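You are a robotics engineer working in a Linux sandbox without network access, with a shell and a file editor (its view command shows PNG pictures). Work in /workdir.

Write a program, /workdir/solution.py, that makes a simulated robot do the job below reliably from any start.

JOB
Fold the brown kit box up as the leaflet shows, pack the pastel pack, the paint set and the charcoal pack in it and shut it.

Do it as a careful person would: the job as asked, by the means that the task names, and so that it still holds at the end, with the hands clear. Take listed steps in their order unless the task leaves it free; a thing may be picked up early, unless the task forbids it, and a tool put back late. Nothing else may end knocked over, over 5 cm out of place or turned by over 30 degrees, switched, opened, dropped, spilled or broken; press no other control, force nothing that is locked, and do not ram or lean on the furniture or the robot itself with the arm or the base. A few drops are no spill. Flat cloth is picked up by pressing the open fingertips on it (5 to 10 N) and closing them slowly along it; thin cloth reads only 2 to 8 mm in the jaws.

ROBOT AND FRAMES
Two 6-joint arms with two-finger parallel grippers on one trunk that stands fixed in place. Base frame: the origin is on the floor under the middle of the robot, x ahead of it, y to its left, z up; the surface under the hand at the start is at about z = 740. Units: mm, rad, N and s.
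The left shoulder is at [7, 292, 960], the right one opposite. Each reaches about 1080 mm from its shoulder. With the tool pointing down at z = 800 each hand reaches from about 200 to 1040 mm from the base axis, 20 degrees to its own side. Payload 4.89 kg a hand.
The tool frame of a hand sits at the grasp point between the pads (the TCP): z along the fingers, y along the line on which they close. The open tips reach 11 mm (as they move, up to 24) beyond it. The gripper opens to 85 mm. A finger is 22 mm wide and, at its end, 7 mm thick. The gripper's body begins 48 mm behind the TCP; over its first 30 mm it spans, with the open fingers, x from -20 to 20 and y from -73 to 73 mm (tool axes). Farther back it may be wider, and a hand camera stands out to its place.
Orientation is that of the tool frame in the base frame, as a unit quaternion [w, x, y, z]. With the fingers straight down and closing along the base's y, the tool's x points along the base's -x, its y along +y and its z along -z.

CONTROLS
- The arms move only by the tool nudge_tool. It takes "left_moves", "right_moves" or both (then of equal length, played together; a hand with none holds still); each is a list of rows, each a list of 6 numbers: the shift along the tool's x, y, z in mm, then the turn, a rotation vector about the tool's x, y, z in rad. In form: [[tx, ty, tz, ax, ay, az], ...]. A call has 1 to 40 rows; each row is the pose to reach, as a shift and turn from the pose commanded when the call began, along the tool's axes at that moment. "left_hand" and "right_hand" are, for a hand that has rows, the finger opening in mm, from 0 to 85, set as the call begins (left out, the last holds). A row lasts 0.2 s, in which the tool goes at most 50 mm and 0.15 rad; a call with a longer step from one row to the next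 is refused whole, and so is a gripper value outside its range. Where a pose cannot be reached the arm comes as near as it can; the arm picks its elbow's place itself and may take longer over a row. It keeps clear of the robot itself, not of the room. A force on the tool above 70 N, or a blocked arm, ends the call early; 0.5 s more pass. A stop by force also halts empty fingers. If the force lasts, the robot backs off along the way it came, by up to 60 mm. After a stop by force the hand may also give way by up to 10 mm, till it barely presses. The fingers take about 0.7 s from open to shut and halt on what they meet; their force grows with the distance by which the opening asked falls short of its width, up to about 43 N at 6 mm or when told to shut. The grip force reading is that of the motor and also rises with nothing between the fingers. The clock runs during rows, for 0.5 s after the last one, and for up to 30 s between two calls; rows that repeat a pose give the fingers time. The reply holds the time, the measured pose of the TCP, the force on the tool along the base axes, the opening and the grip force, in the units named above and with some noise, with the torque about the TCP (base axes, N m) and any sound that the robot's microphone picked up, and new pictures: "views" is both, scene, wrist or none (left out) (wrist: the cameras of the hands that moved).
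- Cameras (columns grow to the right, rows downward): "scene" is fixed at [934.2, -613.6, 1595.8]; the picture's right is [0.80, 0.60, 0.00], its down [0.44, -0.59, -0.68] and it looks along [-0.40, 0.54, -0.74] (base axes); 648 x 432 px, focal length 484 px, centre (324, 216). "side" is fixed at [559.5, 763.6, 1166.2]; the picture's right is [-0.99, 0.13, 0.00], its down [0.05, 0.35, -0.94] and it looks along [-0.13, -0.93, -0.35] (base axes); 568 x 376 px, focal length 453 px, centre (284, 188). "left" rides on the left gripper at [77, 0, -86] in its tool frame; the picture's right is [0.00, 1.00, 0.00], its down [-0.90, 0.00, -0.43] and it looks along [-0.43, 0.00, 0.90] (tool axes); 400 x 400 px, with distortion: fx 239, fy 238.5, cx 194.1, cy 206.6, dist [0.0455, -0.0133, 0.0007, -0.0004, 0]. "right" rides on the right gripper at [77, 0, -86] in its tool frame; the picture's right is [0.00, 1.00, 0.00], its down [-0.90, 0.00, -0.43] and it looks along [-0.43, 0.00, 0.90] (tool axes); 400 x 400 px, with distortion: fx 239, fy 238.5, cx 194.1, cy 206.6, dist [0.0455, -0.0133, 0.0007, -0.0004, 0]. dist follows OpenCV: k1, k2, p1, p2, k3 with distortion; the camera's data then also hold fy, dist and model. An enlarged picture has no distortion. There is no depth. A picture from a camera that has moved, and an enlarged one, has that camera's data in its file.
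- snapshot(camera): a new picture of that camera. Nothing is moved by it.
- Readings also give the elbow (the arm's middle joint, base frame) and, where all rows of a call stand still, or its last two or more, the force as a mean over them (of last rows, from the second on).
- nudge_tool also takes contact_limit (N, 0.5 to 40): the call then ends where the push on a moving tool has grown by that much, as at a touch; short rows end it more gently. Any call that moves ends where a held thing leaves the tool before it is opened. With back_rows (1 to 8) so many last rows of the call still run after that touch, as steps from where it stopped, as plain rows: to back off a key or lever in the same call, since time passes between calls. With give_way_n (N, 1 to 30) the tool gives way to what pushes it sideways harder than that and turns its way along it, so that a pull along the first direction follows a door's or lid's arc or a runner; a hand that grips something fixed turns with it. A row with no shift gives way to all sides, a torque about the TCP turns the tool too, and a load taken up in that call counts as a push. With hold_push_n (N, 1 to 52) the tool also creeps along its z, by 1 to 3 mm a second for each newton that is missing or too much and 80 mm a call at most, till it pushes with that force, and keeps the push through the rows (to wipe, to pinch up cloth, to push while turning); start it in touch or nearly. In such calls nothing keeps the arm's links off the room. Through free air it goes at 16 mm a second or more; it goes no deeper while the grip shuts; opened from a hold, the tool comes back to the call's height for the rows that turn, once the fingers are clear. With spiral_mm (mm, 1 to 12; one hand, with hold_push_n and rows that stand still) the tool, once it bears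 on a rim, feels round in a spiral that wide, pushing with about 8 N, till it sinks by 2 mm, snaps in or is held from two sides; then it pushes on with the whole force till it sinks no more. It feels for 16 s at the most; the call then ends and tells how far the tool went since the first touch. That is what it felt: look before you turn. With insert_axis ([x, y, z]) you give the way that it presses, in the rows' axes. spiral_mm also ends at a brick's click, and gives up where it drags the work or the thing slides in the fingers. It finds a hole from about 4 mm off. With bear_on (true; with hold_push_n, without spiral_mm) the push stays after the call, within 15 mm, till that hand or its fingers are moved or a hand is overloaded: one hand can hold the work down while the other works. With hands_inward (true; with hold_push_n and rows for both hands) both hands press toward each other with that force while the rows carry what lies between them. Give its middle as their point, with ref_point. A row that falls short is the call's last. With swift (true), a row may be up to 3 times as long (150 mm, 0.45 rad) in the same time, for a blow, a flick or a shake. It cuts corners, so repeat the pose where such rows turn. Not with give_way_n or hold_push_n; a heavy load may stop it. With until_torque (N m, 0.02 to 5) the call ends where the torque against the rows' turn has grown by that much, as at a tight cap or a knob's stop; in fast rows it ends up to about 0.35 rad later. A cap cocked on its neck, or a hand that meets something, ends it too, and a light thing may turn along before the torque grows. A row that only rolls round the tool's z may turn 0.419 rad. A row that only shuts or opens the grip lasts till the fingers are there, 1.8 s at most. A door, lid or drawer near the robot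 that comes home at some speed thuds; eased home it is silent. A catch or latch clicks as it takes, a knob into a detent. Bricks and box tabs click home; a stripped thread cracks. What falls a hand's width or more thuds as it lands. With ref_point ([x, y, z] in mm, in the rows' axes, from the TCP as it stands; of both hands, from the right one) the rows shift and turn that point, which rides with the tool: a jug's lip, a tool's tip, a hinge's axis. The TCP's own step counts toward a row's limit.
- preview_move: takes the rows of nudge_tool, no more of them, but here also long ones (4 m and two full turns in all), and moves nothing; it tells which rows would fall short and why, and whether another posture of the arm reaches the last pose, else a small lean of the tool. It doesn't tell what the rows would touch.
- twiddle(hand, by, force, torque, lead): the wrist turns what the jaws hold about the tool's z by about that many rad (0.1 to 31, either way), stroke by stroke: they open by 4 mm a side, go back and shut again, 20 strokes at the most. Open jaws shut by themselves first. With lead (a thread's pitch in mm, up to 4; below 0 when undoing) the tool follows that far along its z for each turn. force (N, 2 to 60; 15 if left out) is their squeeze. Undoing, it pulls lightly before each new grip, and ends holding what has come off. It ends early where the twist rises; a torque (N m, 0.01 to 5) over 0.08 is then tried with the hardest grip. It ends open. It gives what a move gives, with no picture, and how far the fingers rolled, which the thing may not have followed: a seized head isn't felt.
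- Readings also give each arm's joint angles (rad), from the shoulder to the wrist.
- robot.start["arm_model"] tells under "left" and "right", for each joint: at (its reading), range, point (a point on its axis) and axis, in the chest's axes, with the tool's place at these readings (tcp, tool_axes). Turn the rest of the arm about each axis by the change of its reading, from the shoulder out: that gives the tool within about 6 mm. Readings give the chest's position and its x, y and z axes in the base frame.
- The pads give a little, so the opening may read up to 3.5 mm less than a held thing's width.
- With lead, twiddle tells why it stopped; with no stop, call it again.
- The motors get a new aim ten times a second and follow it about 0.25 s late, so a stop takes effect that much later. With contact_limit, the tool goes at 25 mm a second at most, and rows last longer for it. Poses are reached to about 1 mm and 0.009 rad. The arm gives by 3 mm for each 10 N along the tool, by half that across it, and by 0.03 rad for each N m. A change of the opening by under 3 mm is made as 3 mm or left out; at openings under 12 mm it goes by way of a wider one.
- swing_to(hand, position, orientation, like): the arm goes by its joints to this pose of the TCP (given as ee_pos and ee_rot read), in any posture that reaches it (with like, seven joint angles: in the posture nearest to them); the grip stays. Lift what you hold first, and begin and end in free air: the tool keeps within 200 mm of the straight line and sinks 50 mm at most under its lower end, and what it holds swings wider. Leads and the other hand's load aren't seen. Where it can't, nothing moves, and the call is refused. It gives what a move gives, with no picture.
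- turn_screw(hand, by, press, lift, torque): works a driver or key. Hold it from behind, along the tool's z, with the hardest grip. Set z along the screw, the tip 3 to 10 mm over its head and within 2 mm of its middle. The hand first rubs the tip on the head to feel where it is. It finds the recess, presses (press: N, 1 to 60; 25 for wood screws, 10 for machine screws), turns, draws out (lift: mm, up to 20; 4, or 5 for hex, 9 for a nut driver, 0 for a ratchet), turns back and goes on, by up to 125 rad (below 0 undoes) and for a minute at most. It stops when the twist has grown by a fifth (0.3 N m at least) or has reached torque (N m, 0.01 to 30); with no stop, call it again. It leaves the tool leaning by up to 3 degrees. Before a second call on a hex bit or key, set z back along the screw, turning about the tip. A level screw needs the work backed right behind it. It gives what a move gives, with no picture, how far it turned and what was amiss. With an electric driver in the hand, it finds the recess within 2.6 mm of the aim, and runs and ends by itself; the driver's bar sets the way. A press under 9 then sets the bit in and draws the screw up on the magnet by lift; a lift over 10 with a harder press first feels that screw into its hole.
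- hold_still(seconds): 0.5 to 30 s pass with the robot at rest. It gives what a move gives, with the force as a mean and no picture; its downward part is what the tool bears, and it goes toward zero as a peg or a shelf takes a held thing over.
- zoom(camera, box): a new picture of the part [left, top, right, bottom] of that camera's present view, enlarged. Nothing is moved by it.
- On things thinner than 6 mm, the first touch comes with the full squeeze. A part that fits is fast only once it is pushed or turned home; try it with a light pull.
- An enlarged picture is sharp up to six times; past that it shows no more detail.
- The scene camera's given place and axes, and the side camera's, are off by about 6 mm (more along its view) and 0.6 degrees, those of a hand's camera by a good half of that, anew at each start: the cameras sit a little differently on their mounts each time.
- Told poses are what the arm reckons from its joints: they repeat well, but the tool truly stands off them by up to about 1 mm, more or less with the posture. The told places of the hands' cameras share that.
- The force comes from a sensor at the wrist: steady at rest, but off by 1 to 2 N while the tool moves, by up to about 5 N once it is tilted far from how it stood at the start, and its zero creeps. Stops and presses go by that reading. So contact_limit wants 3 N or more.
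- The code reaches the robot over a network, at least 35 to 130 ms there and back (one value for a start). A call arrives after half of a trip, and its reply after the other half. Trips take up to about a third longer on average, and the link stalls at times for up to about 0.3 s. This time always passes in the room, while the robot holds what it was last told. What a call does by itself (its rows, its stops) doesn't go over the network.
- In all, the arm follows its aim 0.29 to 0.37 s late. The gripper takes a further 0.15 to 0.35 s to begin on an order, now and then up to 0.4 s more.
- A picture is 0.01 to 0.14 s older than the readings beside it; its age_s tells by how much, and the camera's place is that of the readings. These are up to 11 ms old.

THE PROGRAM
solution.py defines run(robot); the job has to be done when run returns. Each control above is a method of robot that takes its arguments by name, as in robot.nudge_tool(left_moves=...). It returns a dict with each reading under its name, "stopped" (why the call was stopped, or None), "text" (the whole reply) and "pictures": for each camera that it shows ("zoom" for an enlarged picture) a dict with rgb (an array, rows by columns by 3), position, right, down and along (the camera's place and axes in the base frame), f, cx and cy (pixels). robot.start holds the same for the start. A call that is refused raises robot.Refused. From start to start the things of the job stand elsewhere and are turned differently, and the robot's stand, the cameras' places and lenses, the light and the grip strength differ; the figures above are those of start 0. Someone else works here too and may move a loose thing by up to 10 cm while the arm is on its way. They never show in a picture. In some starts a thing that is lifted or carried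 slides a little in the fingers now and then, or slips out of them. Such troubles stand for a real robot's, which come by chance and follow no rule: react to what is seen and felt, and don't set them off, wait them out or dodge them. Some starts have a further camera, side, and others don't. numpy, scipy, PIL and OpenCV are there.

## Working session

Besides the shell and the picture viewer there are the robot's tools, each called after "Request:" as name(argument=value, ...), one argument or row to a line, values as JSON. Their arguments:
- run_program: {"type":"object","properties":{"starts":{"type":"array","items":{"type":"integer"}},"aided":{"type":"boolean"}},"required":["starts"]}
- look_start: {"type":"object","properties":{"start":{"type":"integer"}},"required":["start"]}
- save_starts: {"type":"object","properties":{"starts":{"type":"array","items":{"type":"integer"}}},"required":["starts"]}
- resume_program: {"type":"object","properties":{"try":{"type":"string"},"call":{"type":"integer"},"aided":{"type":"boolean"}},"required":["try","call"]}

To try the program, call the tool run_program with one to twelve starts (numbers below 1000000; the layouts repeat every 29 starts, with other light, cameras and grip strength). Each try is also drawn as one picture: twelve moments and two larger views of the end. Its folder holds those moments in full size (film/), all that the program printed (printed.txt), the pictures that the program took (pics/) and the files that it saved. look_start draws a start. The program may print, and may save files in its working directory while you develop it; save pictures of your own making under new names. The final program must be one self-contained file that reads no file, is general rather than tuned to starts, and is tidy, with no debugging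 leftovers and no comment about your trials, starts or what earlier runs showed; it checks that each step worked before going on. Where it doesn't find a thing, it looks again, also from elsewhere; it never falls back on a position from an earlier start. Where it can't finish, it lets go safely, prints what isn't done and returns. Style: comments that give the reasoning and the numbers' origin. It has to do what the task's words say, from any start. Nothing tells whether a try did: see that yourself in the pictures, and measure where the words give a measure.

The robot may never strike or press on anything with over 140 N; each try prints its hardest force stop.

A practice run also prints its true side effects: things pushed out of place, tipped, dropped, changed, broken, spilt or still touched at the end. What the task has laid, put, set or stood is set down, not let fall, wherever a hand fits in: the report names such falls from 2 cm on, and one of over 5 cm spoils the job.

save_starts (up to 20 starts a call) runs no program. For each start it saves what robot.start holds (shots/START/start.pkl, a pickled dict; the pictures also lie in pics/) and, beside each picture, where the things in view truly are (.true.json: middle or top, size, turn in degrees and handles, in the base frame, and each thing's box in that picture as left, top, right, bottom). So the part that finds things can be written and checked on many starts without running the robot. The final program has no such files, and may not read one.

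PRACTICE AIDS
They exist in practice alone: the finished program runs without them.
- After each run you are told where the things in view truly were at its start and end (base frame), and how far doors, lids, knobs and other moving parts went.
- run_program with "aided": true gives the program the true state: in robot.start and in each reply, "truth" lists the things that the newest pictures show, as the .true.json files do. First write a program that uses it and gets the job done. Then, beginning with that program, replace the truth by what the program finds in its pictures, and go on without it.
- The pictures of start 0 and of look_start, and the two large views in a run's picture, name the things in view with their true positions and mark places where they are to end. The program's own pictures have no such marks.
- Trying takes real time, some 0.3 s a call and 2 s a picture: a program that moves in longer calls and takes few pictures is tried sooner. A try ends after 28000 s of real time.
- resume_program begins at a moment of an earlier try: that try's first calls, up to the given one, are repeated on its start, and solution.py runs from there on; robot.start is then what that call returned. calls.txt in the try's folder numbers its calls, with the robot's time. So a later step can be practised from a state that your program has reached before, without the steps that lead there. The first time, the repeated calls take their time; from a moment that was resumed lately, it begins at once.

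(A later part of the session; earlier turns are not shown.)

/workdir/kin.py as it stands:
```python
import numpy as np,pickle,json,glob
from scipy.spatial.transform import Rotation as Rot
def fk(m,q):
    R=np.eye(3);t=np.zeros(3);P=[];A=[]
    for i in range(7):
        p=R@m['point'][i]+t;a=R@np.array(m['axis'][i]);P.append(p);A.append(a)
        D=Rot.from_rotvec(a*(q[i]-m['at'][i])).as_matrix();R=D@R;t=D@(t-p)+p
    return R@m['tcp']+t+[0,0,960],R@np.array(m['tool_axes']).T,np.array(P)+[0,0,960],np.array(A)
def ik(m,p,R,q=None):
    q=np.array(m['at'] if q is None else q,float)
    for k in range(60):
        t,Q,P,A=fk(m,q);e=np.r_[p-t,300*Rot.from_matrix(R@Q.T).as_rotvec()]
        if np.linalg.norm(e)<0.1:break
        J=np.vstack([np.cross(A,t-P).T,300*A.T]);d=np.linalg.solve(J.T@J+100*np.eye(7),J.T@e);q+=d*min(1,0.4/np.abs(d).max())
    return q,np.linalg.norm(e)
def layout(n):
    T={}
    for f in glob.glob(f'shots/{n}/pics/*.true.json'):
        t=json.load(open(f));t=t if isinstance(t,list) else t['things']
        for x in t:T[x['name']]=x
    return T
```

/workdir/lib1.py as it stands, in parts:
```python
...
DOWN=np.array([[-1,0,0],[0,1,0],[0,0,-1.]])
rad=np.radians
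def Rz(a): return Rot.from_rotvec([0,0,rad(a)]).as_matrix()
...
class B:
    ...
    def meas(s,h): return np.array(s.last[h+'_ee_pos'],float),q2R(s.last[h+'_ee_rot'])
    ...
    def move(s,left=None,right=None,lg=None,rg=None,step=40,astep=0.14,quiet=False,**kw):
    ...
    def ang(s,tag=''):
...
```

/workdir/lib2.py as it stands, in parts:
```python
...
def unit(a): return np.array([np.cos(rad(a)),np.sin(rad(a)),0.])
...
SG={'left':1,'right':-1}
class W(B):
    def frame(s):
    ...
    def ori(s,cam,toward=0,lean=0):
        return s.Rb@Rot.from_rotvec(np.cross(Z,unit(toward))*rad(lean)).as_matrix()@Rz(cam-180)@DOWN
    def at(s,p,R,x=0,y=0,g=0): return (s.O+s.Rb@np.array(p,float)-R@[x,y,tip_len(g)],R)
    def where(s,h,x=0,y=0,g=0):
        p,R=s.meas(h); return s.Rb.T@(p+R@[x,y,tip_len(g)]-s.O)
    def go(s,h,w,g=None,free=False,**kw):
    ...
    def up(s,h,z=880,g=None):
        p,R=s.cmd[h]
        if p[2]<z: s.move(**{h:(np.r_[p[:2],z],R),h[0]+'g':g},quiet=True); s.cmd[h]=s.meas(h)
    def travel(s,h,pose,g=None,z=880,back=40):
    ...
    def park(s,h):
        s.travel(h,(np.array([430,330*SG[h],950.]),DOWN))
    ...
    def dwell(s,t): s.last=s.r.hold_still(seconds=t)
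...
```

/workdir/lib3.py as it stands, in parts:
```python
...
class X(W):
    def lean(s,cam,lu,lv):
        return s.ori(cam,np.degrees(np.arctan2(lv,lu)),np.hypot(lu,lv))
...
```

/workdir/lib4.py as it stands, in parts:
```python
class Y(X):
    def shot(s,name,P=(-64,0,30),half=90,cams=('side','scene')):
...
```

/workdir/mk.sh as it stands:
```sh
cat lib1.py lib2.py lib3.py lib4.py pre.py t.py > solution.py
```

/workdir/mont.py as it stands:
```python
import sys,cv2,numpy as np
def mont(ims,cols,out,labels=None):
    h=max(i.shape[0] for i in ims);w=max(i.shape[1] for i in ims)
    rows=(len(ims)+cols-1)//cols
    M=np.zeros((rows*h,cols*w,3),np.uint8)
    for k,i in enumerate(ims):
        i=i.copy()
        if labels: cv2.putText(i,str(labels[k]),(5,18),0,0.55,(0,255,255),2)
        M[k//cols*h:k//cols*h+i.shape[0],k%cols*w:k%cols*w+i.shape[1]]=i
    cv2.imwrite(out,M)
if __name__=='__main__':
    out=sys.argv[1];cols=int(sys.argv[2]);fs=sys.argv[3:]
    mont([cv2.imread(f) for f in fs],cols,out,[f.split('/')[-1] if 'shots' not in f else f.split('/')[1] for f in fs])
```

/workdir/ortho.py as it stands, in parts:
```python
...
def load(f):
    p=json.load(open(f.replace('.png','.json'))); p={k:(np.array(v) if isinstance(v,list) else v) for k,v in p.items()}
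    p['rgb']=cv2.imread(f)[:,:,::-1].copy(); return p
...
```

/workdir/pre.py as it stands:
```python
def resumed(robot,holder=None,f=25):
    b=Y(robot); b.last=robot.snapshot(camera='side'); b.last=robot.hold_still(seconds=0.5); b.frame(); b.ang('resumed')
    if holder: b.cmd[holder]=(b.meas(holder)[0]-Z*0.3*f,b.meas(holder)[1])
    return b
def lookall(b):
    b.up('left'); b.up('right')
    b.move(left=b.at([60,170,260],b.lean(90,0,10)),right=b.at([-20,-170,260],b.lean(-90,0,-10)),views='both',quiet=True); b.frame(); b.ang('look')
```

Request:
resume_program(
  try="029_start2",
  call=255,
  aided=true,
)

```text
start 2: the program ran to its end; ended at 701 s after 76 calls; force stops 0; side effects: none; picture: runs/030_start2/film.png
truly, at the start (base frame, mm): brown kit box middle [425.0, -108.0, 741.0], turned -73.0 degrees; pastel pack middle [359.0, 138.0, 749.0], turned -92.0 degrees; brown kit box inside top [426.0, -108.0, 742.0], turned -73.0 degrees; paint set middle [342.0, -332.0, 748.0], turned 124.0 degrees; charcoal pack middle [499.0, -355.0, 748.0], turned -172.0 degrees; brown kit box left lid wing middle [568.0, 44.0, 741.0], turned to 0.0 degrees (shut 90.0, open 0.0); brown kit box lid middle [595.0, -55.0, 741.0], turned to -0.0 degrees (shut 90.0, open 0.0); brown kit box left back ear middle [478.0, 26.0, 741.0], turned to 0.0 degrees (shut 90.0, open 0.0); brown kit box back wall middle [512.0, -81.0, 741.0], turned to -0.0 degrees (shut 90.0, open 0.0); brown kit box lid flap middle [675.0, -30.0, 741.0], turned to -0.0 degrees (shut 90.0, open 0.0); brown kit box left side middle [391.0, 0.0, 741.0], turned to -0.0 degrees (shut 90.0, open 0.0); brown kit box right lid wing middle [629.0, -152.0, 741.0], turned to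 0.0 degrees (shut 90.0, open 0.0); brown kit box right back ear middle [545.0, -188.0, 741.0], turned to 0.0 degrees (shut 90.0, open 0.0); brown kit box right side middle [458.0, -216.0, 741.0], turned to -0.0 degrees (shut 90.0, open 0.0); leaflet middle [860.0, -158.0, 873.0], turned -108.0 degrees; brown kit box left front ear middle [304.0, -28.0, 741.0], turned to -0.0 degrees (shut 90.0, open 0.0)
truly, at the end (base frame, mm): brown kit box middle [430.0, -102.0, 741.0], turned -73.0 degrees; pastel pack middle [419.0, -53.0, 751.0], turned -163.0 degrees; brown kit box inside top [431.0, -101.0, 742.0], turned -73.0 degrees; paint set middle [452.0, -157.0, 750.0], turned -163.0 degrees; charcoal pack middle [433.0, -107.0, 750.0], turned -163.0 degrees; brown kit box left lid wing middle [532.0, 12.0, 837.0], turned to 100.8 degrees (shut 90.0, open 0.0); brown kit box lid flap middle [602.0, -49.0, 891.0], turned to 47.5 degrees (shut 90.0, open 0.0); brown kit box right lid wing middle [578.0, -138.0, 837.0], turned to 101.2 degrees (shut 90.0, open 0.0); brown kit box right side middle [455.0, -184.0, 768.0], turned to 89.0 degrees (shut 90.0, open 0.0); brown kit box left side middle [404.0, -19.0, 768.0], turned to 89.1 degrees (shut 90.0, open 0.0); brown kit box lid middle [568.0, -59.0, 822.0], turned to 11.2 degrees (shut 90.0, open 0.0); brown kit box left back ear middle [473.0, -27.0, 768.0], turned to 87.1 degrees (shut 90.0, open 0.0); brown kit box wall top middle [370.0, -120.0, 794.0], turned to 85.4 degrees (shut 90.0, open 0.0); brown kit box right back ear middle [508.0, -138.0, 768.0], turned to 86.0 degrees (shut 90.0, open 0.0); brown kit box back wall middle [511.0, -77.0, 758.0], turned to 39.4 degrees (shut 90.0, open 0.0); brown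 kit box inner wall middle [373.0, -119.0, 768.0], turned to 93.8 degrees (shut 90.0, open 0.0)
truly, parts that move: brown kit box left lid wing turns from 90 (shut) to 0 (open) degrees: 0 at the start, 0 to 170.2 on the way, 100.8 at the end; brown kit box lid turns from 90 (shut) to 0 (open) degrees: -0 at the start, -0 to 27.7 on the way, 11.2 at the end; brown kit box left back ear turns from 90 (shut) to 0 (open) degrees: 0 at the start, 0 to 87.1 on the way, 87.1 at the end; brown kit box back wall turns from 90 (shut) to 0 (open) degrees: -0 at the start, -0.2 to 87.2 on the way, 39.4 at the end; brown kit box lid flap turns from 90 (shut) to 0 (open) degrees: -0 at the start, -0 to 116 on the way, 47.5 at the end; brown kit box left side turns from 90 (shut) to 0 (open) degrees: -0 at the start, -0 to 89.2 on the way, 89.1 at the end; brown kit box right lid wing turns from 90 (shut) to 0 (open) degrees: 0 at the start, 0 to 170.8 on the way, 101.2 at the end; brown kit box right back ear turns from 90 (shut) to 0 (open) degrees: 0 at the start, 0 to 89.4 on the way, 86 at the end
  resumed t563 L [1. 1. 0.] R [-0. -1.  0.] fwall=90 innewall=92 lbear=87 llidwing=101 lside=89 rbear=86 rlidwing=101 rside=89 walltop=87
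  pinched 6.4 18.6 t570 L [1. 0. 0.] R [-0. -0.  1.] innewall=93
  pinched 2.0 31.2 t576 L [2. 2. 0.] R [-2. -1.  1.] lidflap=90
  15 t580 L [2. 2. 0.] R [-2. -0.  1.] bwall=14 lid=21 lidflap=60
  45 t584 L [1. 1. 1.] R [-1.  0.  0.] brown kit box@[ 432. -109.  742.  -73.    1.] bwall=39 lid=28 lidflap=58
  75 t588 L [1. 1. 2.] R [-1.  0.  1.] bwall=72 lid=25 lidflap=28 rbear=89
  88 t590 L [1. 1. 1.] R [-2.  0.  1.] bwall=86 lid=23 lidflap=16
  back t610 L [2. 1. 3.] R [-2. -2.  1.] bwall=36 lid=18 lidflap=61 rbear=86
  rest t614 L [0. 0. 1.] R [-1.  0.  1.] bwall=39 lid=11 lidflap=48
  look t620 L [0. 1. 1.] R [-0.  0.  0.] walltop=85
t 620.1
  grip 48.0 18.1 t636 L [-0.  0.  3.] R [-0. -1.  1.]
  weight pastel pack [ 0.   0.3 -1.3]
  set t645 L [0. 0. 1.] R [ 0. -1.  0.] pastel pack@[ 424.  -74.  752. -162.    0.]
  placed t648 L [0. 1. 0.] R [-0. -1.  0.]
  grip 51.6 7.4 t660 L [0. 0. 1.] R [-0. -1.  0.]
  weight paint set [ 0.1  0.5 -1. ]
  set t669 L [1. 0. 1.] R [-1.  0.  0.] paint set@[ 446. -142.  753. -163.    0.]
  placed t672 L [1. 1. 1.] R [-0. -1. -0.] paint set@[ 446. -142.  750. -163.    0.]
  spread t676 L [0. 0. 0.] R [-1. -0.  9.] brown kit box@[ 430. -102.  741.  -73.    0.] paint set@[ 452. -156.  750. -163.    0.] pastel pack@[ 419.  -53.  751. -163.    0.]
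  grip 31.6 10.2 t686 L [1. 1. 0.] R [-0. -1.  0.]
  weight charcoal pack [-0.5  0.2 -0.3]
  set t694 L [1. 0. 0.] R [-1. -1.  0.] charcoal pack@[ 433. -107.  752. -163.    0.]
  placed t697 L [1. 0. 1.] R [-0. -1.  0.] charcoal pack@[ 433. -107.  750. -163.    0.]
  look t701 L [0. 1. 0.] R [ 0.  0. -0.]
t 701.0
```

```bash
cd /workdir; cat > zs.sh <<'EOF'
# montage of the zoom shots of a run
python3 mont.py v/a.png ${2:-4} runs/$1*/z*.png; python3 -c "
import cv2;i=cv2.imread('v/a.png');k=min(1,1600/i.shape[1]);cv2.imwrite('v/a.png',cv2.resize(i,None,fx=k,fy=k,interpolation=cv2.INTER_AREA))"
EOF
sh zs.sh 030 3; tail -n 3 runs/030_start2/calls.txt
```

```text
329 701.0 s nudge_tool
330 701.1 s zoom
331 701.2 s zoom
```

View /workdir/v/a.png

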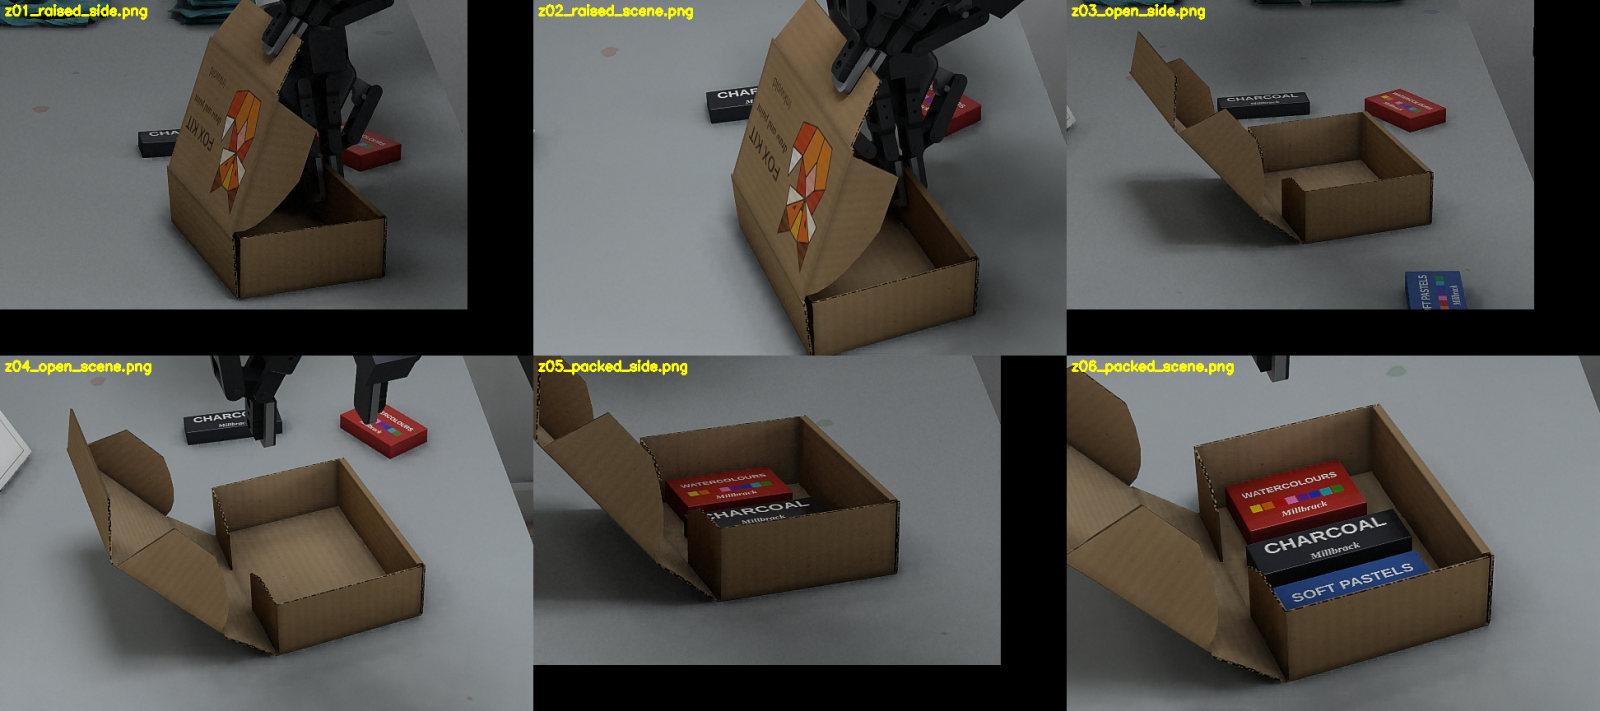

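```bash
cd /workdir; cat >> lib4.py <<'EOF'
    def drag(s,h,uv,dv,top):
        R=s.ori(180); P=lambda z,d=0:s.at([uv[0],uv[1]+d,z],R)
        s.travel(h,P(top+5),0,z=850,back=40); s.go(h,P(top-5),step=2,contact_limit=3); z=s.where(h)[2]; s.ang(f'touch {z:.1f}')
        s.go(h,[P(z-1),P(z-1,dv)],step=3); s.ang('dragged'); s.up(h,850)
    def shut(s,h1,h2):
        e=lambda a:np.array([np.cos(rad(a)),0,np.sin(rad(a))])
        v2=25*SG[h2]
        R=s.ori(180); corner=lambda be,la:np.array([64.6,v2,0.8])+53*e(be)+122*e(be+la)
        P=lambda be,la,du=0:s.at(corner(be,la)+[du,0,-20],R,x=11)
        s.travel(h2,P(39,11,35),0,z=1000,back=60)
        for be,la in((39,11),(46,17),(54,26),(62,36)):
            s.go(h2,P(be,la),step=8); s.ang(be)
        R1=s.lean(0,30,8*SG[h1]); Q=lambda u,z:s.at([u,-v2*0.3,z],R1,x=-11)
        s.travel(h1,Q(135,42),0,z=960,back=60)
        s.go(h1,Q(90,42),step=8); s.ang('behind')
        s.go(h1,Q(66.2,40),step=4); s.ang('wall up')
        s.shot('up',P=(40,0,100),half=130)
        Hh=np.array([64.6,v2,53.8])
        def S(a,r,lean): return s.at(Hh+r*e(a),s.lean(180,-lean,0),x=-11)
        p,_=s.cmd[h2]
        s.go(h2,[(p+s.Rb@[10,0,30],R),S(88,141,-25)],step=15)
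        for a,r,lean in((110,141,-30),(125,141,-22),(140,134,-5),(152,124,5),(162,119,10),(170,119,10),(178,119.5,10)):
            s.go(h2,S(a,r,lean),step=6); s.ang(a)
            if a in(140,178): s.shot(f'a{a}',P=(0,0,80),half=130)
        p,R=s.cmd[h2]; s.go(h2,[(p+s.Rb@[-15,0,3],R),(p+s.Rb@[-20,0,70],R)],step=8); s.ang('off')
        R=s.ori(180); T=lambda u,z:s.at([u,v2,z],R,x=-11)
        s.go(h2,T(-42,125),step=20)
        s.go(h2,[T(-42,100)],step=10); s.ang('top')
        for z in(80,70,60,55,52,49):
            s.go(h2,[T(-46,z)],step=4); s.ang(z)
        s.dwell(10); s.shot('pressed',P=(0,0,50),half=110)
        p,R=s.cmd[h1]; s.go(h1,(p+s.Rb@[25,0,10],R),step=8); s.ang('back off')
        s.go(h2,T(-46,100),step=5); s.ang('free'); s.dwell(20); s.ang('later')
EOF
cat > t.py <<'EOF'
def run(robot):
    b=resumed(robot)
    b.go('left',b.cmd['left'],views='both'); b.frame()
    b.park('left')
    b.drag('right',(2,-50),10,18.6)
    b.drag('right',(2,45),-12,19.6)
    lookall(b); print('t',b.last['time'])
    b.shut('right','left')
    lookall(b); b.shot('end',P=(0,0,30),half=110)
EOF
sh mk.sh
```

```text
(no output)
```

Request:
resume_program(
  try="030_start2",
  call=329,
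  aided=true,
)

```text
start 2: the program crashed; ended at 756 s after 34 calls; force stops 1, the hardest at 84 N; side effects: kit box lid is still touched; picture: runs/031_start2/film.png
truly, at the start (base frame, mm): brown kit box middle [425.0, -108.0, 741.0], turned -73.0 degrees; pastel pack middle [359.0, 138.0, 749.0], turned -92.0 degrees; brown kit box inside top [426.0, -108.0, 742.0], turned -73.0 degrees; paint set middle [342.0, -332.0, 748.0], turned 124.0 degrees; charcoal pack middle [499.0, -355.0, 748.0], turned -172.0 degrees; brown kit box left lid wing middle [568.0, 44.0, 741.0], turned to 0.0 degrees (shut 90.0, open 0.0); brown kit box lid middle [595.0, -55.0, 741.0], turned to -0.0 degrees (shut 90.0, open 0.0); brown kit box left back ear middle [478.0, 26.0, 741.0], turned to 0.0 degrees (shut 90.0, open 0.0); brown kit box back wall middle [512.0, -81.0, 741.0], turned to -0.0 degrees (shut 90.0, open 0.0); brown kit box lid flap middle [675.0, -30.0, 741.0], turned to -0.0 degrees (shut 90.0, open 0.0); brown kit box left side middle [391.0, 0.0, 741.0], turned to -0.0 degrees (shut 90.0, open 0.0); brown kit box right lid wing middle [629.0, -152.0, 741.0], turned to 0.0 degrees (shut 90.0, open 0.0); brown kit box right back ear middle [545.0, -188.0, 741.0], turned to 0.0 degrees (shut 90.0, open 0.0); brown kit box right side middle [458.0, -216.0, 741.0], turned to -0.0 degrees (shut 90.0, open 0.0); leaflet middle [860.0, -158.0, 873.0], turned -108.0 degrees; brown kit box left front ear middle [304.0, -28.0, 741.0], turned to -0.0 degrees (shut 90.0, open 0.0)
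truly, at the end (base frame, mm): brown kit box middle [426.0, -107.0, 741.0], turned -72.0 degrees; pastel pack middle [413.0, -57.0, 751.0], turned -163.0 degrees; brown kit box inside top [427.0, -106.0, 742.0], turned -72.0 degrees; paint set middle [450.0, -160.0, 750.0], turned -162.0 degrees; charcoal pack middle [431.0, -110.0, 750.0], turned -163.0 degrees; brown kit box lid flap middle [417.0, -109.0, 894.0], turned to 47.6 degrees (shut 90.0, open 0.0); brown kit box lid middle [472.0, -92.0, 841.0], turned to 55.3 degrees (shut 90.0, open 0.0); brown kit box left lid wing middle [433.0, -27.0, 833.0], turned to 117.1 degrees (shut 90.0, open 0.0); brown kit box right lid wing middle [478.0, -167.0, 833.0], turned to 116.9 degrees (shut 90.0, open 0.0); brown kit box wall top middle [366.0, -126.0, 794.0], turned to 85.4 degrees (shut 90.0, open 0.0); brown kit box left back ear middle [462.0, -34.0, 767.0], turned to 100.7 degrees (shut 90.0, open 0.0); brown kit box back wall middle [496.0, -84.0, 766.0], turned to 69.5 degrees (shut 90.0, open 0.0); brown kit box left side middle [400.0, -25.0, 768.0], turned to 91.5 degrees (shut 90.0, open 0.0); brown kit box inner wall middle [369.0, -125.0, 768.0], turned to 93.8 degrees (shut 90.0, open 0.0); brown kit box right back ear middle [497.0, -144.0, 767.0], turned to 101.3 degrees (shut 90.0, open 0.0); brown kit box front wall middle [364.0, -126.0, 768.0], turned to 89.5 degrees (shut 90.0, open 0.0)
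truly, parts that move: brown kit box left lid wing turns from 90 (shut) to 0 (open) degrees: 0 at the start, 0 to 117.1 on the way, 117.1 at the end; brown kit box lid turns from 90 (shut) to 0 (open) degrees: -0 at the start, -0 to 55.3 on the way, 55.3 at the end; brown kit box left back ear turns from 90 (shut) to 0 (open) degrees: 0 at the start, 0 to 100.7 on the way, 100.7 at the end; brown kit box back wall turns from 90 (shut) to 0 (open) degrees: -0 at the start, -0.2 to 87.2 on the way, 69.5 at the end; brown kit box lid flap turns from 90 (shut) to 0 (open) degrees: -0 at the start, -0 to 90.1 on the way, 47.6 at the end; brown kit box left side turns from 90 (shut) to 0 (open) degrees: -0 at the start, -0 to 91.6 on the way, 91.5 at the end; brown kit box right lid wing turns from 90 (shut) to 0 (open) degrees: 0 at the start, 0 to 116.9 on the way, 116.9 at the end; brown kit box right back ear turns from 90 (shut) to 0 (open) degrees: 0 at the start, 0 to 101.3 on the way, 101.3 at the end
ing=101 lside=89 lid=11 lidflap=48 rbear=86 rlidwing=101 rside=89 walltop=85
  touch 18.6 t713 L [1. 1. 1.] R [-0. -0.  1.] fwall=90
  dragged t715 L [1. 1. 0.] R [ 1. -3.  3.] brown kit box@[427. -94. 741. -73.   0.] charcoal pack@[ 431.  -99.  750. -163.    0.] paint set@[ 449. -149.  750. -163.    0.] pastel pack@[ 416.  -46.  751. -163.    0.]
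  touch 19.7 t720 L [1. 1. 1.] R [ 0. -0.  1.]
  dragged t722 L [1. 0. 1.] R [-1.  0.  3.] brown kit box@[ 430. -103.  741.  -72.    0.] charcoal pack@[ 434. -108.  750. -163.    0.] paint set@[ 453. -157.  750. -162.    0.] pastel pack@[ 419.  -55.  751. -162.    0.]
  look t727 L [0. 1. 0.] R [-0. -0. -0.]
t 727.3
  39 t734 L [0. 1. 0.] R [-0. -0. -0.]
  46 t736 L [1. 1. 0.] R [-1.  0. -0.] bwall=50
  54 t738 L [1. 1. 0.] R [-0. -0. -0.] bwall=63 lid=14 rbear=88
  62 t740 L [1. 0. 0.] R [-0. -0. -0.] bwall=76 lbear=89 lid=16
   !! right err 19.8 []
   !! right err 146.1 []
   !! right err 144.6 []
  behind t746 L [1. 1. 0.] R [-0.  1. -0.]
   !! right err 145.4 []
  wall up t748 L [-8. -1.  2.] R [ 9.  3. -1.]
   !! left err 24.9 []
   !! left err 41.4 []
  110 t753 L [0. 1. 2.] R [-0.  1. -0.] bwall=67 lid=50
   !! left err 45.5 []
  125 t755 L [12.  9. 52.] R [-0.  1. -0.] brown kit box@[ 425. -106.  741.  -72.    0.] bwall=68 lbear=97 llidwing=111 lside=92 lid=55 rbear=97 rlidwing=112 charcoal pack@[ 431. -110.  750. -163.    0.] paint set@[ 450. -159.  750. -162.    0.] pastel pack@[ 416.  -57.  751. -162.    0.]
   !! left err 0.0 ['stopped in row 4 (left hand): the force on the tool passed its limit at 84 N (the readings are from after the stop); the commanded pose is now the measured one']
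Traceback (most recent call last):
  File "solution.py", line 363, in run
    b.shut('right','left')
    ~~~~~~^^^^^^^^^^^^^^^^
  File "solution.py", line 338, in shut
    s.go(h2,S(a,r,lean),step=6); s.ang(a)
    ~~~~^^^^^^^^^^^^^^^^^^^^^^^
  File "solution.py", line 102, in go
    if 'passed its limit' in (r['stopped'] or ''): raise Exception(r['stopped'])
                                                   ^^^^^^^^^^^^^^^^^^^^^^^^^^^^^
Exception: stopped in row 4 (left hand): the force on the tool passed its limit at 84 N (the readings are from after the stop); the commanded pose is now the measured one
```

```bash
cd /workdir; tail -n 22 runs/031_start2/calls.txt | tr '\n' ';'; ls runs/031_start2/film; python3 mont.py v/a.png 2 runs/031_start2/film/1[01]*.png runs/031_start2/z0[12]*; python3 -c "
import pickle;s=pickle.load(open('shots/2/start.pkl','rb'));print(s['arm_model']['right']); print(s.keys())"
```

```text
342 720.4 s nudge_tool;343 722.1 s nudge_tool;344 723.2 s nudge_tool;345 724.1 s nudge_tool;346 727.3 s nudge_tool;347 730.4 s nudge_tool;348 732.4 s nudge_tool;349 734.1 s nudge_tool;350 735.8 s nudge_tool;351 737.7 s nudge_tool;352 739.6 s nudge_tool;353 742.8 s nudge_tool;354 743.9 s nudge_tool;355 745.8 s nudge_tool;356 748.1 s nudge_tool;357 748.1 s snapshot;358 748.2 s zoom;359 748.3 s zoom;360 750.1 s nudge_tool;361 752.6 s nudge_tool;362 754.7 s nudge_tool;363 756.0 s nudge_tool;00_560s.png
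01_590s.png
02_590s.png
03_624s.png
04_658s.png
05_693s.png
06_693s.png
07_701s.png
08_703s.png
09_727s.png
10_727s.png
11_756s.png
{'at': [-0.43249, -0.0466, 0.0, 1.7764, 1.7291, 1.57097, -0.43337], 'range': [[-2.96706, 2.96706], [-1.65806, 1.95477], [0.0, 0.0], [0.03491, 2.86234], [-1.15192, 4.76475], [-2.96706, 2.96706], [-3.05433, 3.05433]], 'point': [[60.0, -420.0, 0.0], [117.8, -294.7, 0.0], [117.8, -294.7, 0.0], [45.0, -405.4, 424.5], [396.4, -567.6, 362.4], [449.6, -452.3, 362.4], [540.4, -494.1, 262.3]], 'axis': [[0.0, 0.0, 1.0], [0.4191, 0.9079, 0.0], [0.0, 0.0, 0.0], [0.4191, 0.9079, 0.0], [-0.4191, -0.9079, 0.0], [-0.9079, 0.4191, 0.0008], [-0.0008, 0.0002, -1.0]], 'slides': [False, False, False, False, False, False, False], 'tcp': [540.2, -494.1, 120.3], 'tool_axes': [[-1.0, -0.0009, 0.0008], [-0.0009, 1.0, 0.0002], [-0.0008, 0.0002, -1.0]]}
dict_keys(['stopped', 'text', 'time', 'left_ee_pos', 'left_ee_rot', 'left_wrist_force', 'left_wrist_torque', 'left_finger_gap', 'left_grip_force', 'left_joint angles', 'left_elbow', 'right_ee_pos', 'right_ee_rot', 'right_wrist_force', 'right_wrist_torque', 'right_finger_gap', 'right_grip_force', 'right_joint angles', 'right_elbow', 'chest position', 'chest axes', 'pictures', 'arm_model'])
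```

View /workdir/v/a.png

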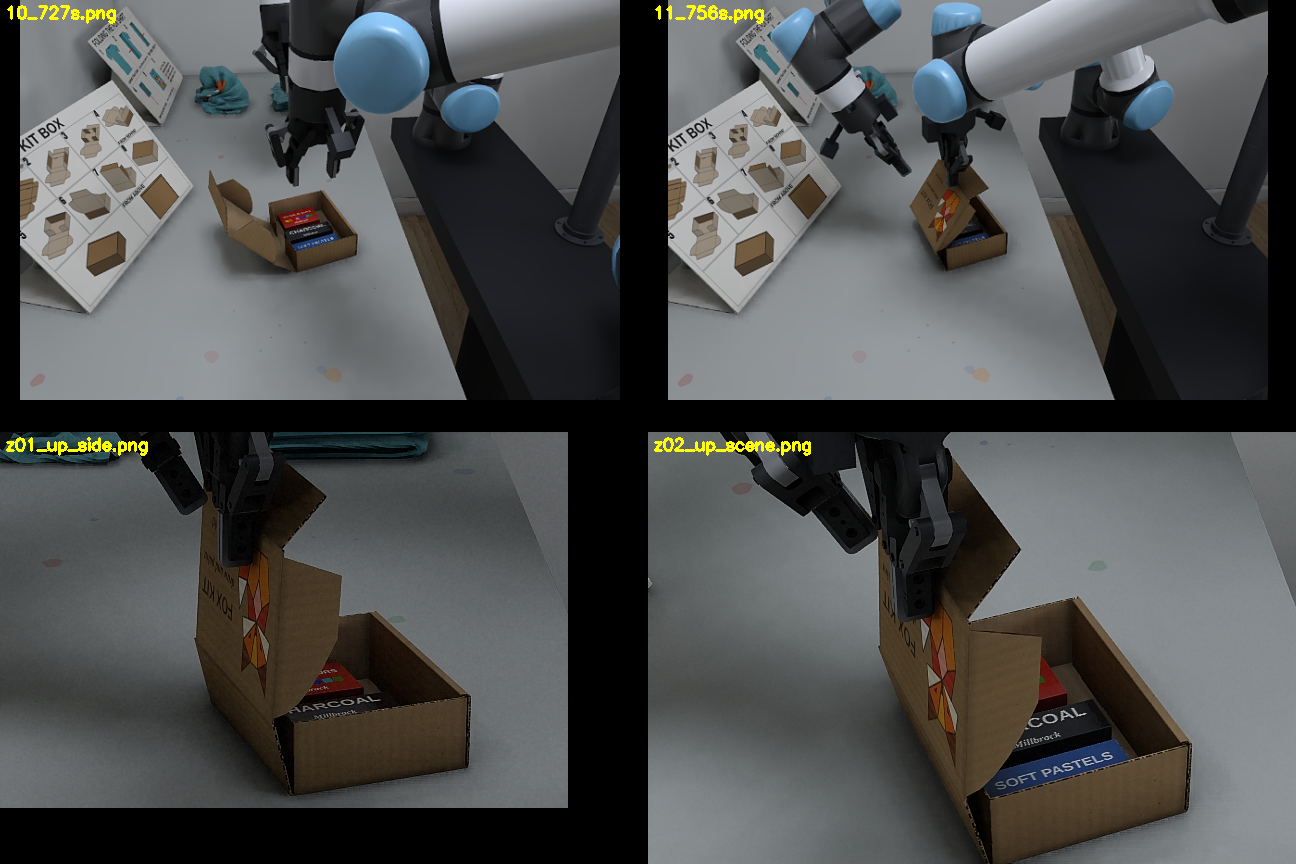

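```bash
cd /workdir; python3 -c "
import pickle
for n in (2,5,7):
  s=pickle.load(open(f'shots/{n}/start.pkl','rb'));print(s['arm_model']['left']['at'],s['arm_model']['left']['point'],s['arm_model']['left']['tcp'],s['chest position'],s['chest axes'])
print(s['arm_model']['left'])"; cat reach.py; python3 reach.py | cut -c1-200
```

```text
[0.48415, 0.35081, 0.0, 1.32017, 1.6708, 1.57062, 0.4845] [[60.0, 420.0, 0.0], [-4.2, 297.9, 0.0], [-4.2, 297.9, 0.0], [186.0, 345.8, 399.1], [531.2, 164.2, 359.8], [472.1, 51.8, 359.8], [560.6, 5.3, 259.8]] [560.5, 5.3, 117.8] [0.1, -0.1, 960.0] [[1.0, 0.0004, 0.0], [-0.0004, 1.0, 0.0], [0.0, 0.0, 1.0]]
[0.34575, 0.50841, 0.0, 1.29887, 1.80711, 1.5708, 0.34627] [[60.0, 420.0, 0.0], [13.2, 290.2, 0.0], [13.2, 290.2, 0.0], [252.3, 343.3, 371.2], [610.8, 214.1, 279.4], [567.8, 94.7, 279.4], [661.8, 60.8, 179.4]] [661.8, 60.8, 37.3] [0.2, 0.1, 960.0] [[1.0, 0.0004, 0.0], [-0.0004, 1.0, 0.0], [0.0, 0.0, 1.0]]
[0.30735, 0.16336, 0.0, 1.6153, 1.77954, 1.57062, 0.30788] [[60.0, 420.0, 0.0], [18.3, 288.5, 0.0], [18.3, 288.5, 0.0], [123.8, 392.4, 419.3], [489.4, 276.4, 338.4], [451.0, 155.3, 338.4], [546.3, 125.0, 238.5]] [546.4, 124.9, 96.5] [0.1, -0.0, 960.2] [[1.0, 0.0004, 0.0], [-0.0004, 1.0, 0.0], [0.0, 0.0, 1.0]]
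{'at': [0.30735, 0.16336, 0.0, 1.6153, 1.77954, 1.57062, 0.30788], 'range': [[-2.96706, 2.96706], [-1.65806, 1.95477], [0.0, 0.0], [0.03491, 2.86234], [-1.15192, 4.76475], [-2.96706, 2.96706], [-3.05433, 3.05433]], 'point': [[60.0, 420.0, 0.0], [18.3, 288.5, 0.0], [18.3, 288.5, 0.0], [123.8, 392.4, 419.3], [489.4, 276.4, 338.4], [451.0, 155.3, 338.4], [546.3, 125.0, 238.5]], 'axis': [[0.0, 0.0, -1.0], [0.3025, 0.9531, 0.0], [0.0, 0.0, 0.0], [0.3025, 0.9531, 0.0], [-0.3025, -0.9531, 0.0], [0.9531, -0.3025, 0.0008], [-0.0007, 0.0005, 1.0]], 'slides': [False, False, False, False, False, False, False], 'tcp': [546.4, 124.9, 96.5], 'tool_axes': [[-1.0, -0.0005, -0.0007], [-0.0005, 1.0, -0.0005], [0.0007, -0.0005, -1.0]]}
from kin import *
exec(open('lib1.py').read());exec(open('lib2.py').read());exec(open('lib3.py').read())
M=pickle.load(open('shots/2/start.pkl','rb'))['arm_model']
b=X.__new__(X)
for n in range(29):
    T=layout(n);t=T['brown kit box'];b.O=np.array(t['centre'][:2]+[740.]);b.yaw=t['yaw']+90;b.Rb=Rz(b.yaw)
    out=[]
    for h in H:
        sg=SG[h]
        for p,R in(([0,150*sg,0],b.lean(90*sg,0,0)),([-110,100*sg,0],b.lean(90*sg,-6,10*sg)),([-165,95*sg,0],b.lean(90*sg,0,0)),([-165,95*sg,0],b.lean(90*sg,0,15*sg))):
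            q,e=ik(M[h],*b.at(p,R));out.append(f"{q[3]:.2f}"+('!' if e>1 else ''))
        out.append('|')
    L=T.get('leaflet')
    lf=f"leaf {(b.Rb.T@(np.array(L['centre'])-b.O))[:2].round()} {round(L['yaw']+90-b.yaw)}" if L else ''
    print(n,b.O[:2],round(b.yaw),*out,lf,[ (b.Rb.T@(np.array(T[k]['centre'])-b.O))[:2].round().astype(int).tolist() for k in('pastel pack','paint set','charcoal pack') if k in T])
0 [464. -84.] -35 1.80 2.21 2.27 2.29 | 2.49 2.56 2.41 2.60 |  [[-181, 184], [94, -213], [212, -148]]
1 [376.  52.] 19 2.58 2.70 2.56 2.76 | 2.19 2.53 2.50 2.62 | leaf [424. -77.] -13 [[90, 307], [-140, -191], [7, -226]]
2 [ 425. -108.] 17 2.16 2.25 2.11 2.31 | 2.33 2.71 2.74 2.78 | leaf [ 401. -175.] -35 [[9, 255], [-145, -190], [-1, -258]]
3 [423.   3.] 31 2.43 2.45 2.29 2.48 | 2.08 2.47 2.52 2.54 | leaf [ 321. -312.] -22 [[96, 221], [-214, -274], [-100, -308]]
4 [440.  -7.] 16 2.33 2.49 2.37 2.56 | 2.17 2.53 2.52 2.62 |  [[26, 241], [-168, -245], [-30, -238]]
5 [457. -26.] 0 2.18 2.46 2.39 2.55 | 2.26 2.56 2.50 2.65 | leaf [397.   2.] -5 [[-91, 216], [-63, -288], [52, -309]]
6 [417.  70.] -6 2.38 2.72 2.68 2.81 | 2.22 2.41 2.30 2.49 | leaf [434. -38.] 5 [[-38, 260], [-43, -301], [95, -248]]
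7 [423. -63.] 8 2.23 2.41 2.30 2.48 | 2.34 2.69 2.66 2.78 |  [[18, 332], [-51, -214], [56, -254]]
8 [538. 137.] -20 2.02 2.42 2.50 2.48 | 1.88 2.01 1.87 2.07 |  [[-109, 175], [76, -388], [176, -262]]
9 [388.  44.] -10 2.39 2.72 2.68 2.81 | 2.34 2.50 2.37 2.56 | leaf [424. -68.] -7 [[-94, 198], [20, -274], [100, -346]]
10 [489.  53.] -17 2.10 2.48 2.51 2.56 | 2.14 2.30 2.18 2.37 | leaf [395. 119.] 27 [[-136, 146], [-4, -288], [145, -267]]
11 [522. -60.] 21 2.07 2.21 2.09 2.28 | 1.99 2.38 2.44 2.46 |  [[31, 187], [-134, -239], [-57, -332]]
12 [ 450. -153.] -34 1.70 2.12 2.15 2.20 | 2.62 2.74 2.60 2.80 |  [[-248, 215], [80, -238], [175, -188]]
13 [417.  43.] 13 2.45 2.65 2.54 2.73 | 2.16 2.49 2.45 2.58 | leaf [ 358. -149.] -18 [[-24, 181], [-181, -236], [-30, -320]]
14 [424. -23.] 16 2.33 2.47 2.35 2.54 | 2.23 2.59 2.59 2.68 | leaf [ 414. -115.] -24 [[34, 206], [-154, -282], [-37, -293]]
15 [497. -56.] 38 2.17 2.15 1.99 2.18 | 1.92 2.31 2.42 2.36 |  [[128, 254], [-217, -119], [-161, -256]]
16 [419.   8.] 35 2.45 2.43 2.28 2.46 | 2.05 2.44 2.51 2.51 |  [[115, 288], [-202, -160], [-124, -262]]
17 [379. -51.] 15 2.36 2.46 2.33 2.52 | 2.38 2.74 2.72 2.83 | leaf [422. -51.] -18 [[59, 292], [-110, -284], [2, -293]]
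18 [367. -23.] -6 2.34 2.62 2.54 2.71 | 2.49 2.70 2.59 2.78 | leaf [415. 137.] 4 [[-61, 298], [-44, -203], [80, -178]]
19 [450. -29.] 16 2.27 2.42 2.30 2.49 | 2.17 2.54 2.55 2.63 | leaf [392. -97.] -2 [[9, 242], [-152, -281], [-52, -324]]
20 [368.  31.] -27 2.29 2.67 2.70 2.75 | 2.45 2.44 2.29 2.47 | leaf [432. 118.] 35 [[-139, 189], [72, -279], [198, -219]]
21 [418. -42.] -15 2.14 2.48 2.45 2.57 | 2.46 2.64 2.52 2.71 | leaf [383.  59.] 10 [[-162, 260], [-14, -281], [128, -298]]
22 [389. -15.] -4 2.32 2.60 2.53 2.69 | 2.42 2.66 2.56 2.74 | leaf [420. -35.] -1 [[-77, 261], [-55, -290], [45, -240]]
23 [448. -79.] -33 1.87 2.27 2.32 2.35 | 2.52 2.58 2.44 2.63 | leaf [409. 188.] 32 [[-127, 221], [133, -225], [187, -152]]
24 [468. -13.] 30 2.31 2.36 2.21 2.40 | 2.00 2.40 2.46 2.46 | leaf [ 349. -180.] -27 [[63, 283], [-214, -204], [-119, -281]]
25 [532.  55.] 12 2.19 2.46 2.38 2.54 | 1.86 2.23 2.22 2.33 |  [[16, 206], [-112, -280], [-15, -354]]
26 [463.   7.] -18 2.09 2.47 2.48 2.55 | 2.29 2.44 2.32 2.51 | leaf [420. 109.] 13 [[-88, 268], [42, -262], [178, -259]]
27 [474.  33.] 31 2.38 2.45 2.31 2.50 | 1.90 2.31 2.36 2.38 | leaf [ 322. -289.] -34 [[29, 204], [-194, -229], [-61, -260]]
28 [506. -55.] -33 1.76 2.18 2.25 2.26 | 2.35 2.43 2.29 2.49 |  [[-187, 118], [75, -264], [192, -282]]
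```

```bash
cd /workdir; cat > t.py <<'EOF'
def run(robot):
    b=Y(robot); rng=np.random.default_rng(1); out=[]
    def rows(h,poses):
        p0,R0=b.cmd[h]; return [[float(x) for x in list(R0.T@(p-p0))+list(Rot.from_matrix(R0.T@R).as_rotvec())] for p,R in poses]
    b.O=np.array([450,0,740.]); b.yaw=0; b.Rb=np.eye(3)
    for k in range(8):
        RL=b.lean(rng.uniform(0,200),*rng.uniform(-15,15,2)); 
        b.move(right=(np.array([450,-400,950.]),Rz(90)@DOWN),rg=0,quiet=True)
        b.move(left=(np.array([450,200,950.]),Rz(-90)@DOWN),lg=0,quiet=True)
        b.move(left=(np.array([450,0,900.]),RL),quiet=True)
        for j in range(10):
            RR=b.lean(-rng.uniform(0,200),*rng.uniform(-25,25,2)); a=rng.uniform(-170,-10); z=rng.uniform(800,1000)
            P=[(np.array([450,0,z])+unit(a)*d,RR) for d in [300]+list(np.linspace(250,22,39))]
            P[0]=(P[0][0]*[1,0,1]+[0,-380,0],RR)
            r=robot.preview_move(right_moves=rows('right',P))
            if k==0 and j<3: print(r['text'],[x for x in r if x not in('text',)])
            out.append(dict(L=b.meas('left'),qL=b.last['left_joint angles'],P=P,text=r['text']))
    pickle.dump(out,open('prev.pkl','wb'))
EOF
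sh mk.sh
```

```text
(no output)
```

Request:
run_program(
  starts=[2],
  aided=true,
)

```text
start 2: the program ran to its end; ended at 54 s after 104 calls; force stops 0; side effects: none; picture: runs/032_start2/film.png
truly, at the start (base frame, mm): brown kit box middle [425.0, -108.0, 741.0], turned -73.0 degrees; pastel pack middle [359.0, 138.0, 749.0], turned -92.0 degrees; brown kit box inside top [426.0, -108.0, 742.0], turned -73.0 degrees; paint set middle [342.0, -332.0, 748.0], turned 124.0 degrees; charcoal pack middle [499.0, -355.0, 748.0], turned -172.0 degrees; brown kit box left lid wing middle [568.0, 44.0, 741.0], turned to 0.0 degrees (shut 90.0, open 0.0); brown kit box lid middle [595.0, -55.0, 741.0], turned to -0.0 degrees (shut 90.0, open 0.0); brown kit box left back ear middle [478.0, 26.0, 741.0], turned to 0.0 degrees (shut 90.0, open 0.0); brown kit box back wall middle [512.0, -81.0, 741.0], turned to -0.0 degrees (shut 90.0, open 0.0); brown kit box lid flap middle [675.0, -30.0, 741.0], turned to -0.0 degrees (shut 90.0, open 0.0); brown kit box left side middle [391.0, 0.0, 741.0], turned to -0.0 degrees (shut 90.0, open 0.0); brown kit box right lid wing middle [629.0, -152.0, 741.0], turned to 0.0 degrees (shut 90.0, open 0.0); brown kit box right back ear middle [545.0, -188.0, 741.0], turned to 0.0 degrees (shut 90.0, open 0.0); brown kit box right side middle [458.0, -216.0, 741.0], turned to -0.0 degrees (shut 90.0, open 0.0); leaflet middle [860.0, -158.0, 873.0], turned -108.0 degrees; brown kit box left front ear middle [304.0, -28.0, 741.0], turned to -0.0 degrees (shut 90.0, open 0.0)
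truly, at the end (base frame, mm): brown kit box middle [425.0, -108.0, 741.0], turned -73.0 degrees; pastel pack middle [359.0, 138.0, 749.0], turned -92.0 degrees; brown kit box inside top [426.0, -108.0, 742.0], turned -73.0 degrees; paint set middle [342.0, -332.0, 748.0], turned 124.0 degrees; charcoal pack middle [499.0, -355.0, 748.0], turned -172.0 degrees; brown kit box left back ear middle [478.0, 26.0, 741.0], turned to 0.0 degrees (shut 90.0, open 0.0); brown kit box left side middle [391.0, 0.0, 741.0], turned to -0.0 degrees (shut 90.0, open 0.0); brown kit box back wall middle [512.0, -81.0, 741.0], turned to -0.0 degrees (shut 90.0, open 0.0); brown kit box left lid wing middle [568.0, 44.0, 741.0], turned to 0.0 degrees (shut 90.0, open 0.0); brown kit box left front ear middle [304.0, -28.0, 741.0], turned to -0.0 degrees (shut 90.0, open 0.0); brown kit box lid middle [595.0, -55.0, 741.0], turned to -0.0 degrees (shut 90.0, open 0.0); brown kit box front wall middle [338.0, -135.0, 741.0], turned to -0.0 degrees (shut 90.0, open 0.0); brown kit box wall top middle [310.0, -144.0, 741.0], turned to -0.0 degrees (shut 90.0, open 0.0); brown kit box right back ear middle [545.0, -188.0, 741.0], turned to 0.0 degrees (shut 90.0, open 0.0); brown kit box right side middle [458.0, -216.0, 741.0], turned to -0.0 degrees (shut 90.0, open 0.0); brown kit box right front ear middle [371.0, -242.0, 741.0], turned to -0.0 degrees (shut 90.0, open 0.0)
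truly, parts that move: brown kit box left lid wing turns from 90 (shut) to 0 (open) degrees: 0 at the start, 0 to 0 on the way, 0 at the end; brown kit box lid turns from 90 (shut) to 0 (open) degrees: -0 at the start, -0 to -0 on the way, -0 at the end; brown kit box left back ear turns from 90 (shut) to 0 (open) degrees: 0 at the start, 0 to 0 on the way, 0 at the end; brown kit box back wall turns from 90 (shut) to 0 (open) degrees: -0 at the start, -0 to -0 on the way, -0 at the end; brown kit box lid flap turns from 90 (shut) to 0 (open) degrees: -0 at the start, -0 to -0 on the way, -0 at the end; brown kit box left side turns from 90 (shut) to 0 (open) degrees: -0 at the start, -0 to -0 on the way, -0 at the end; brown kit box right lid wing turns from 90 (shut) to 0 (open) degrees: 0 at the start, 0 to 0 on the way, 0 at the end; brown kit box right back ear turns from 90 (shut) to 0 (open) degrees: 0 at the start, 0 to 0 on the way, 0 at the end
right hand would fall short: row 16, 17, 18, 19, 20, 21, 22, 23, 24, 25, 26, 27, 28, 29, 30, 31, 32, 33, 34, 35, 36, 37, 38, 39, 40 (row 16: the arm would meet the other arm; short by 4.0 mm and 0.0 rad; no clear posture reaches the last pose from here; it does with the tool turned by [0.157, -0.209, 0.017] rad about the base axes) ['stopped', 'right hand would fall short', 'truth', 'pictures']
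every row is in reach ['stopped', 'every row is in reach', 'truth', 'pictures']
right hand would fall short: row 1, 2, 36, 37, 38, 39, 40 (row 1: the arm would meet the robot's body; short by 91.0 mm and 0.401 rad; no clear posture reaches the last pose from here; it does with the tool turned by [0.244, 0.105, 0.052] rad about the base axes) ['stopped', 'right hand would fall short', 'truth', 'pictures']
```

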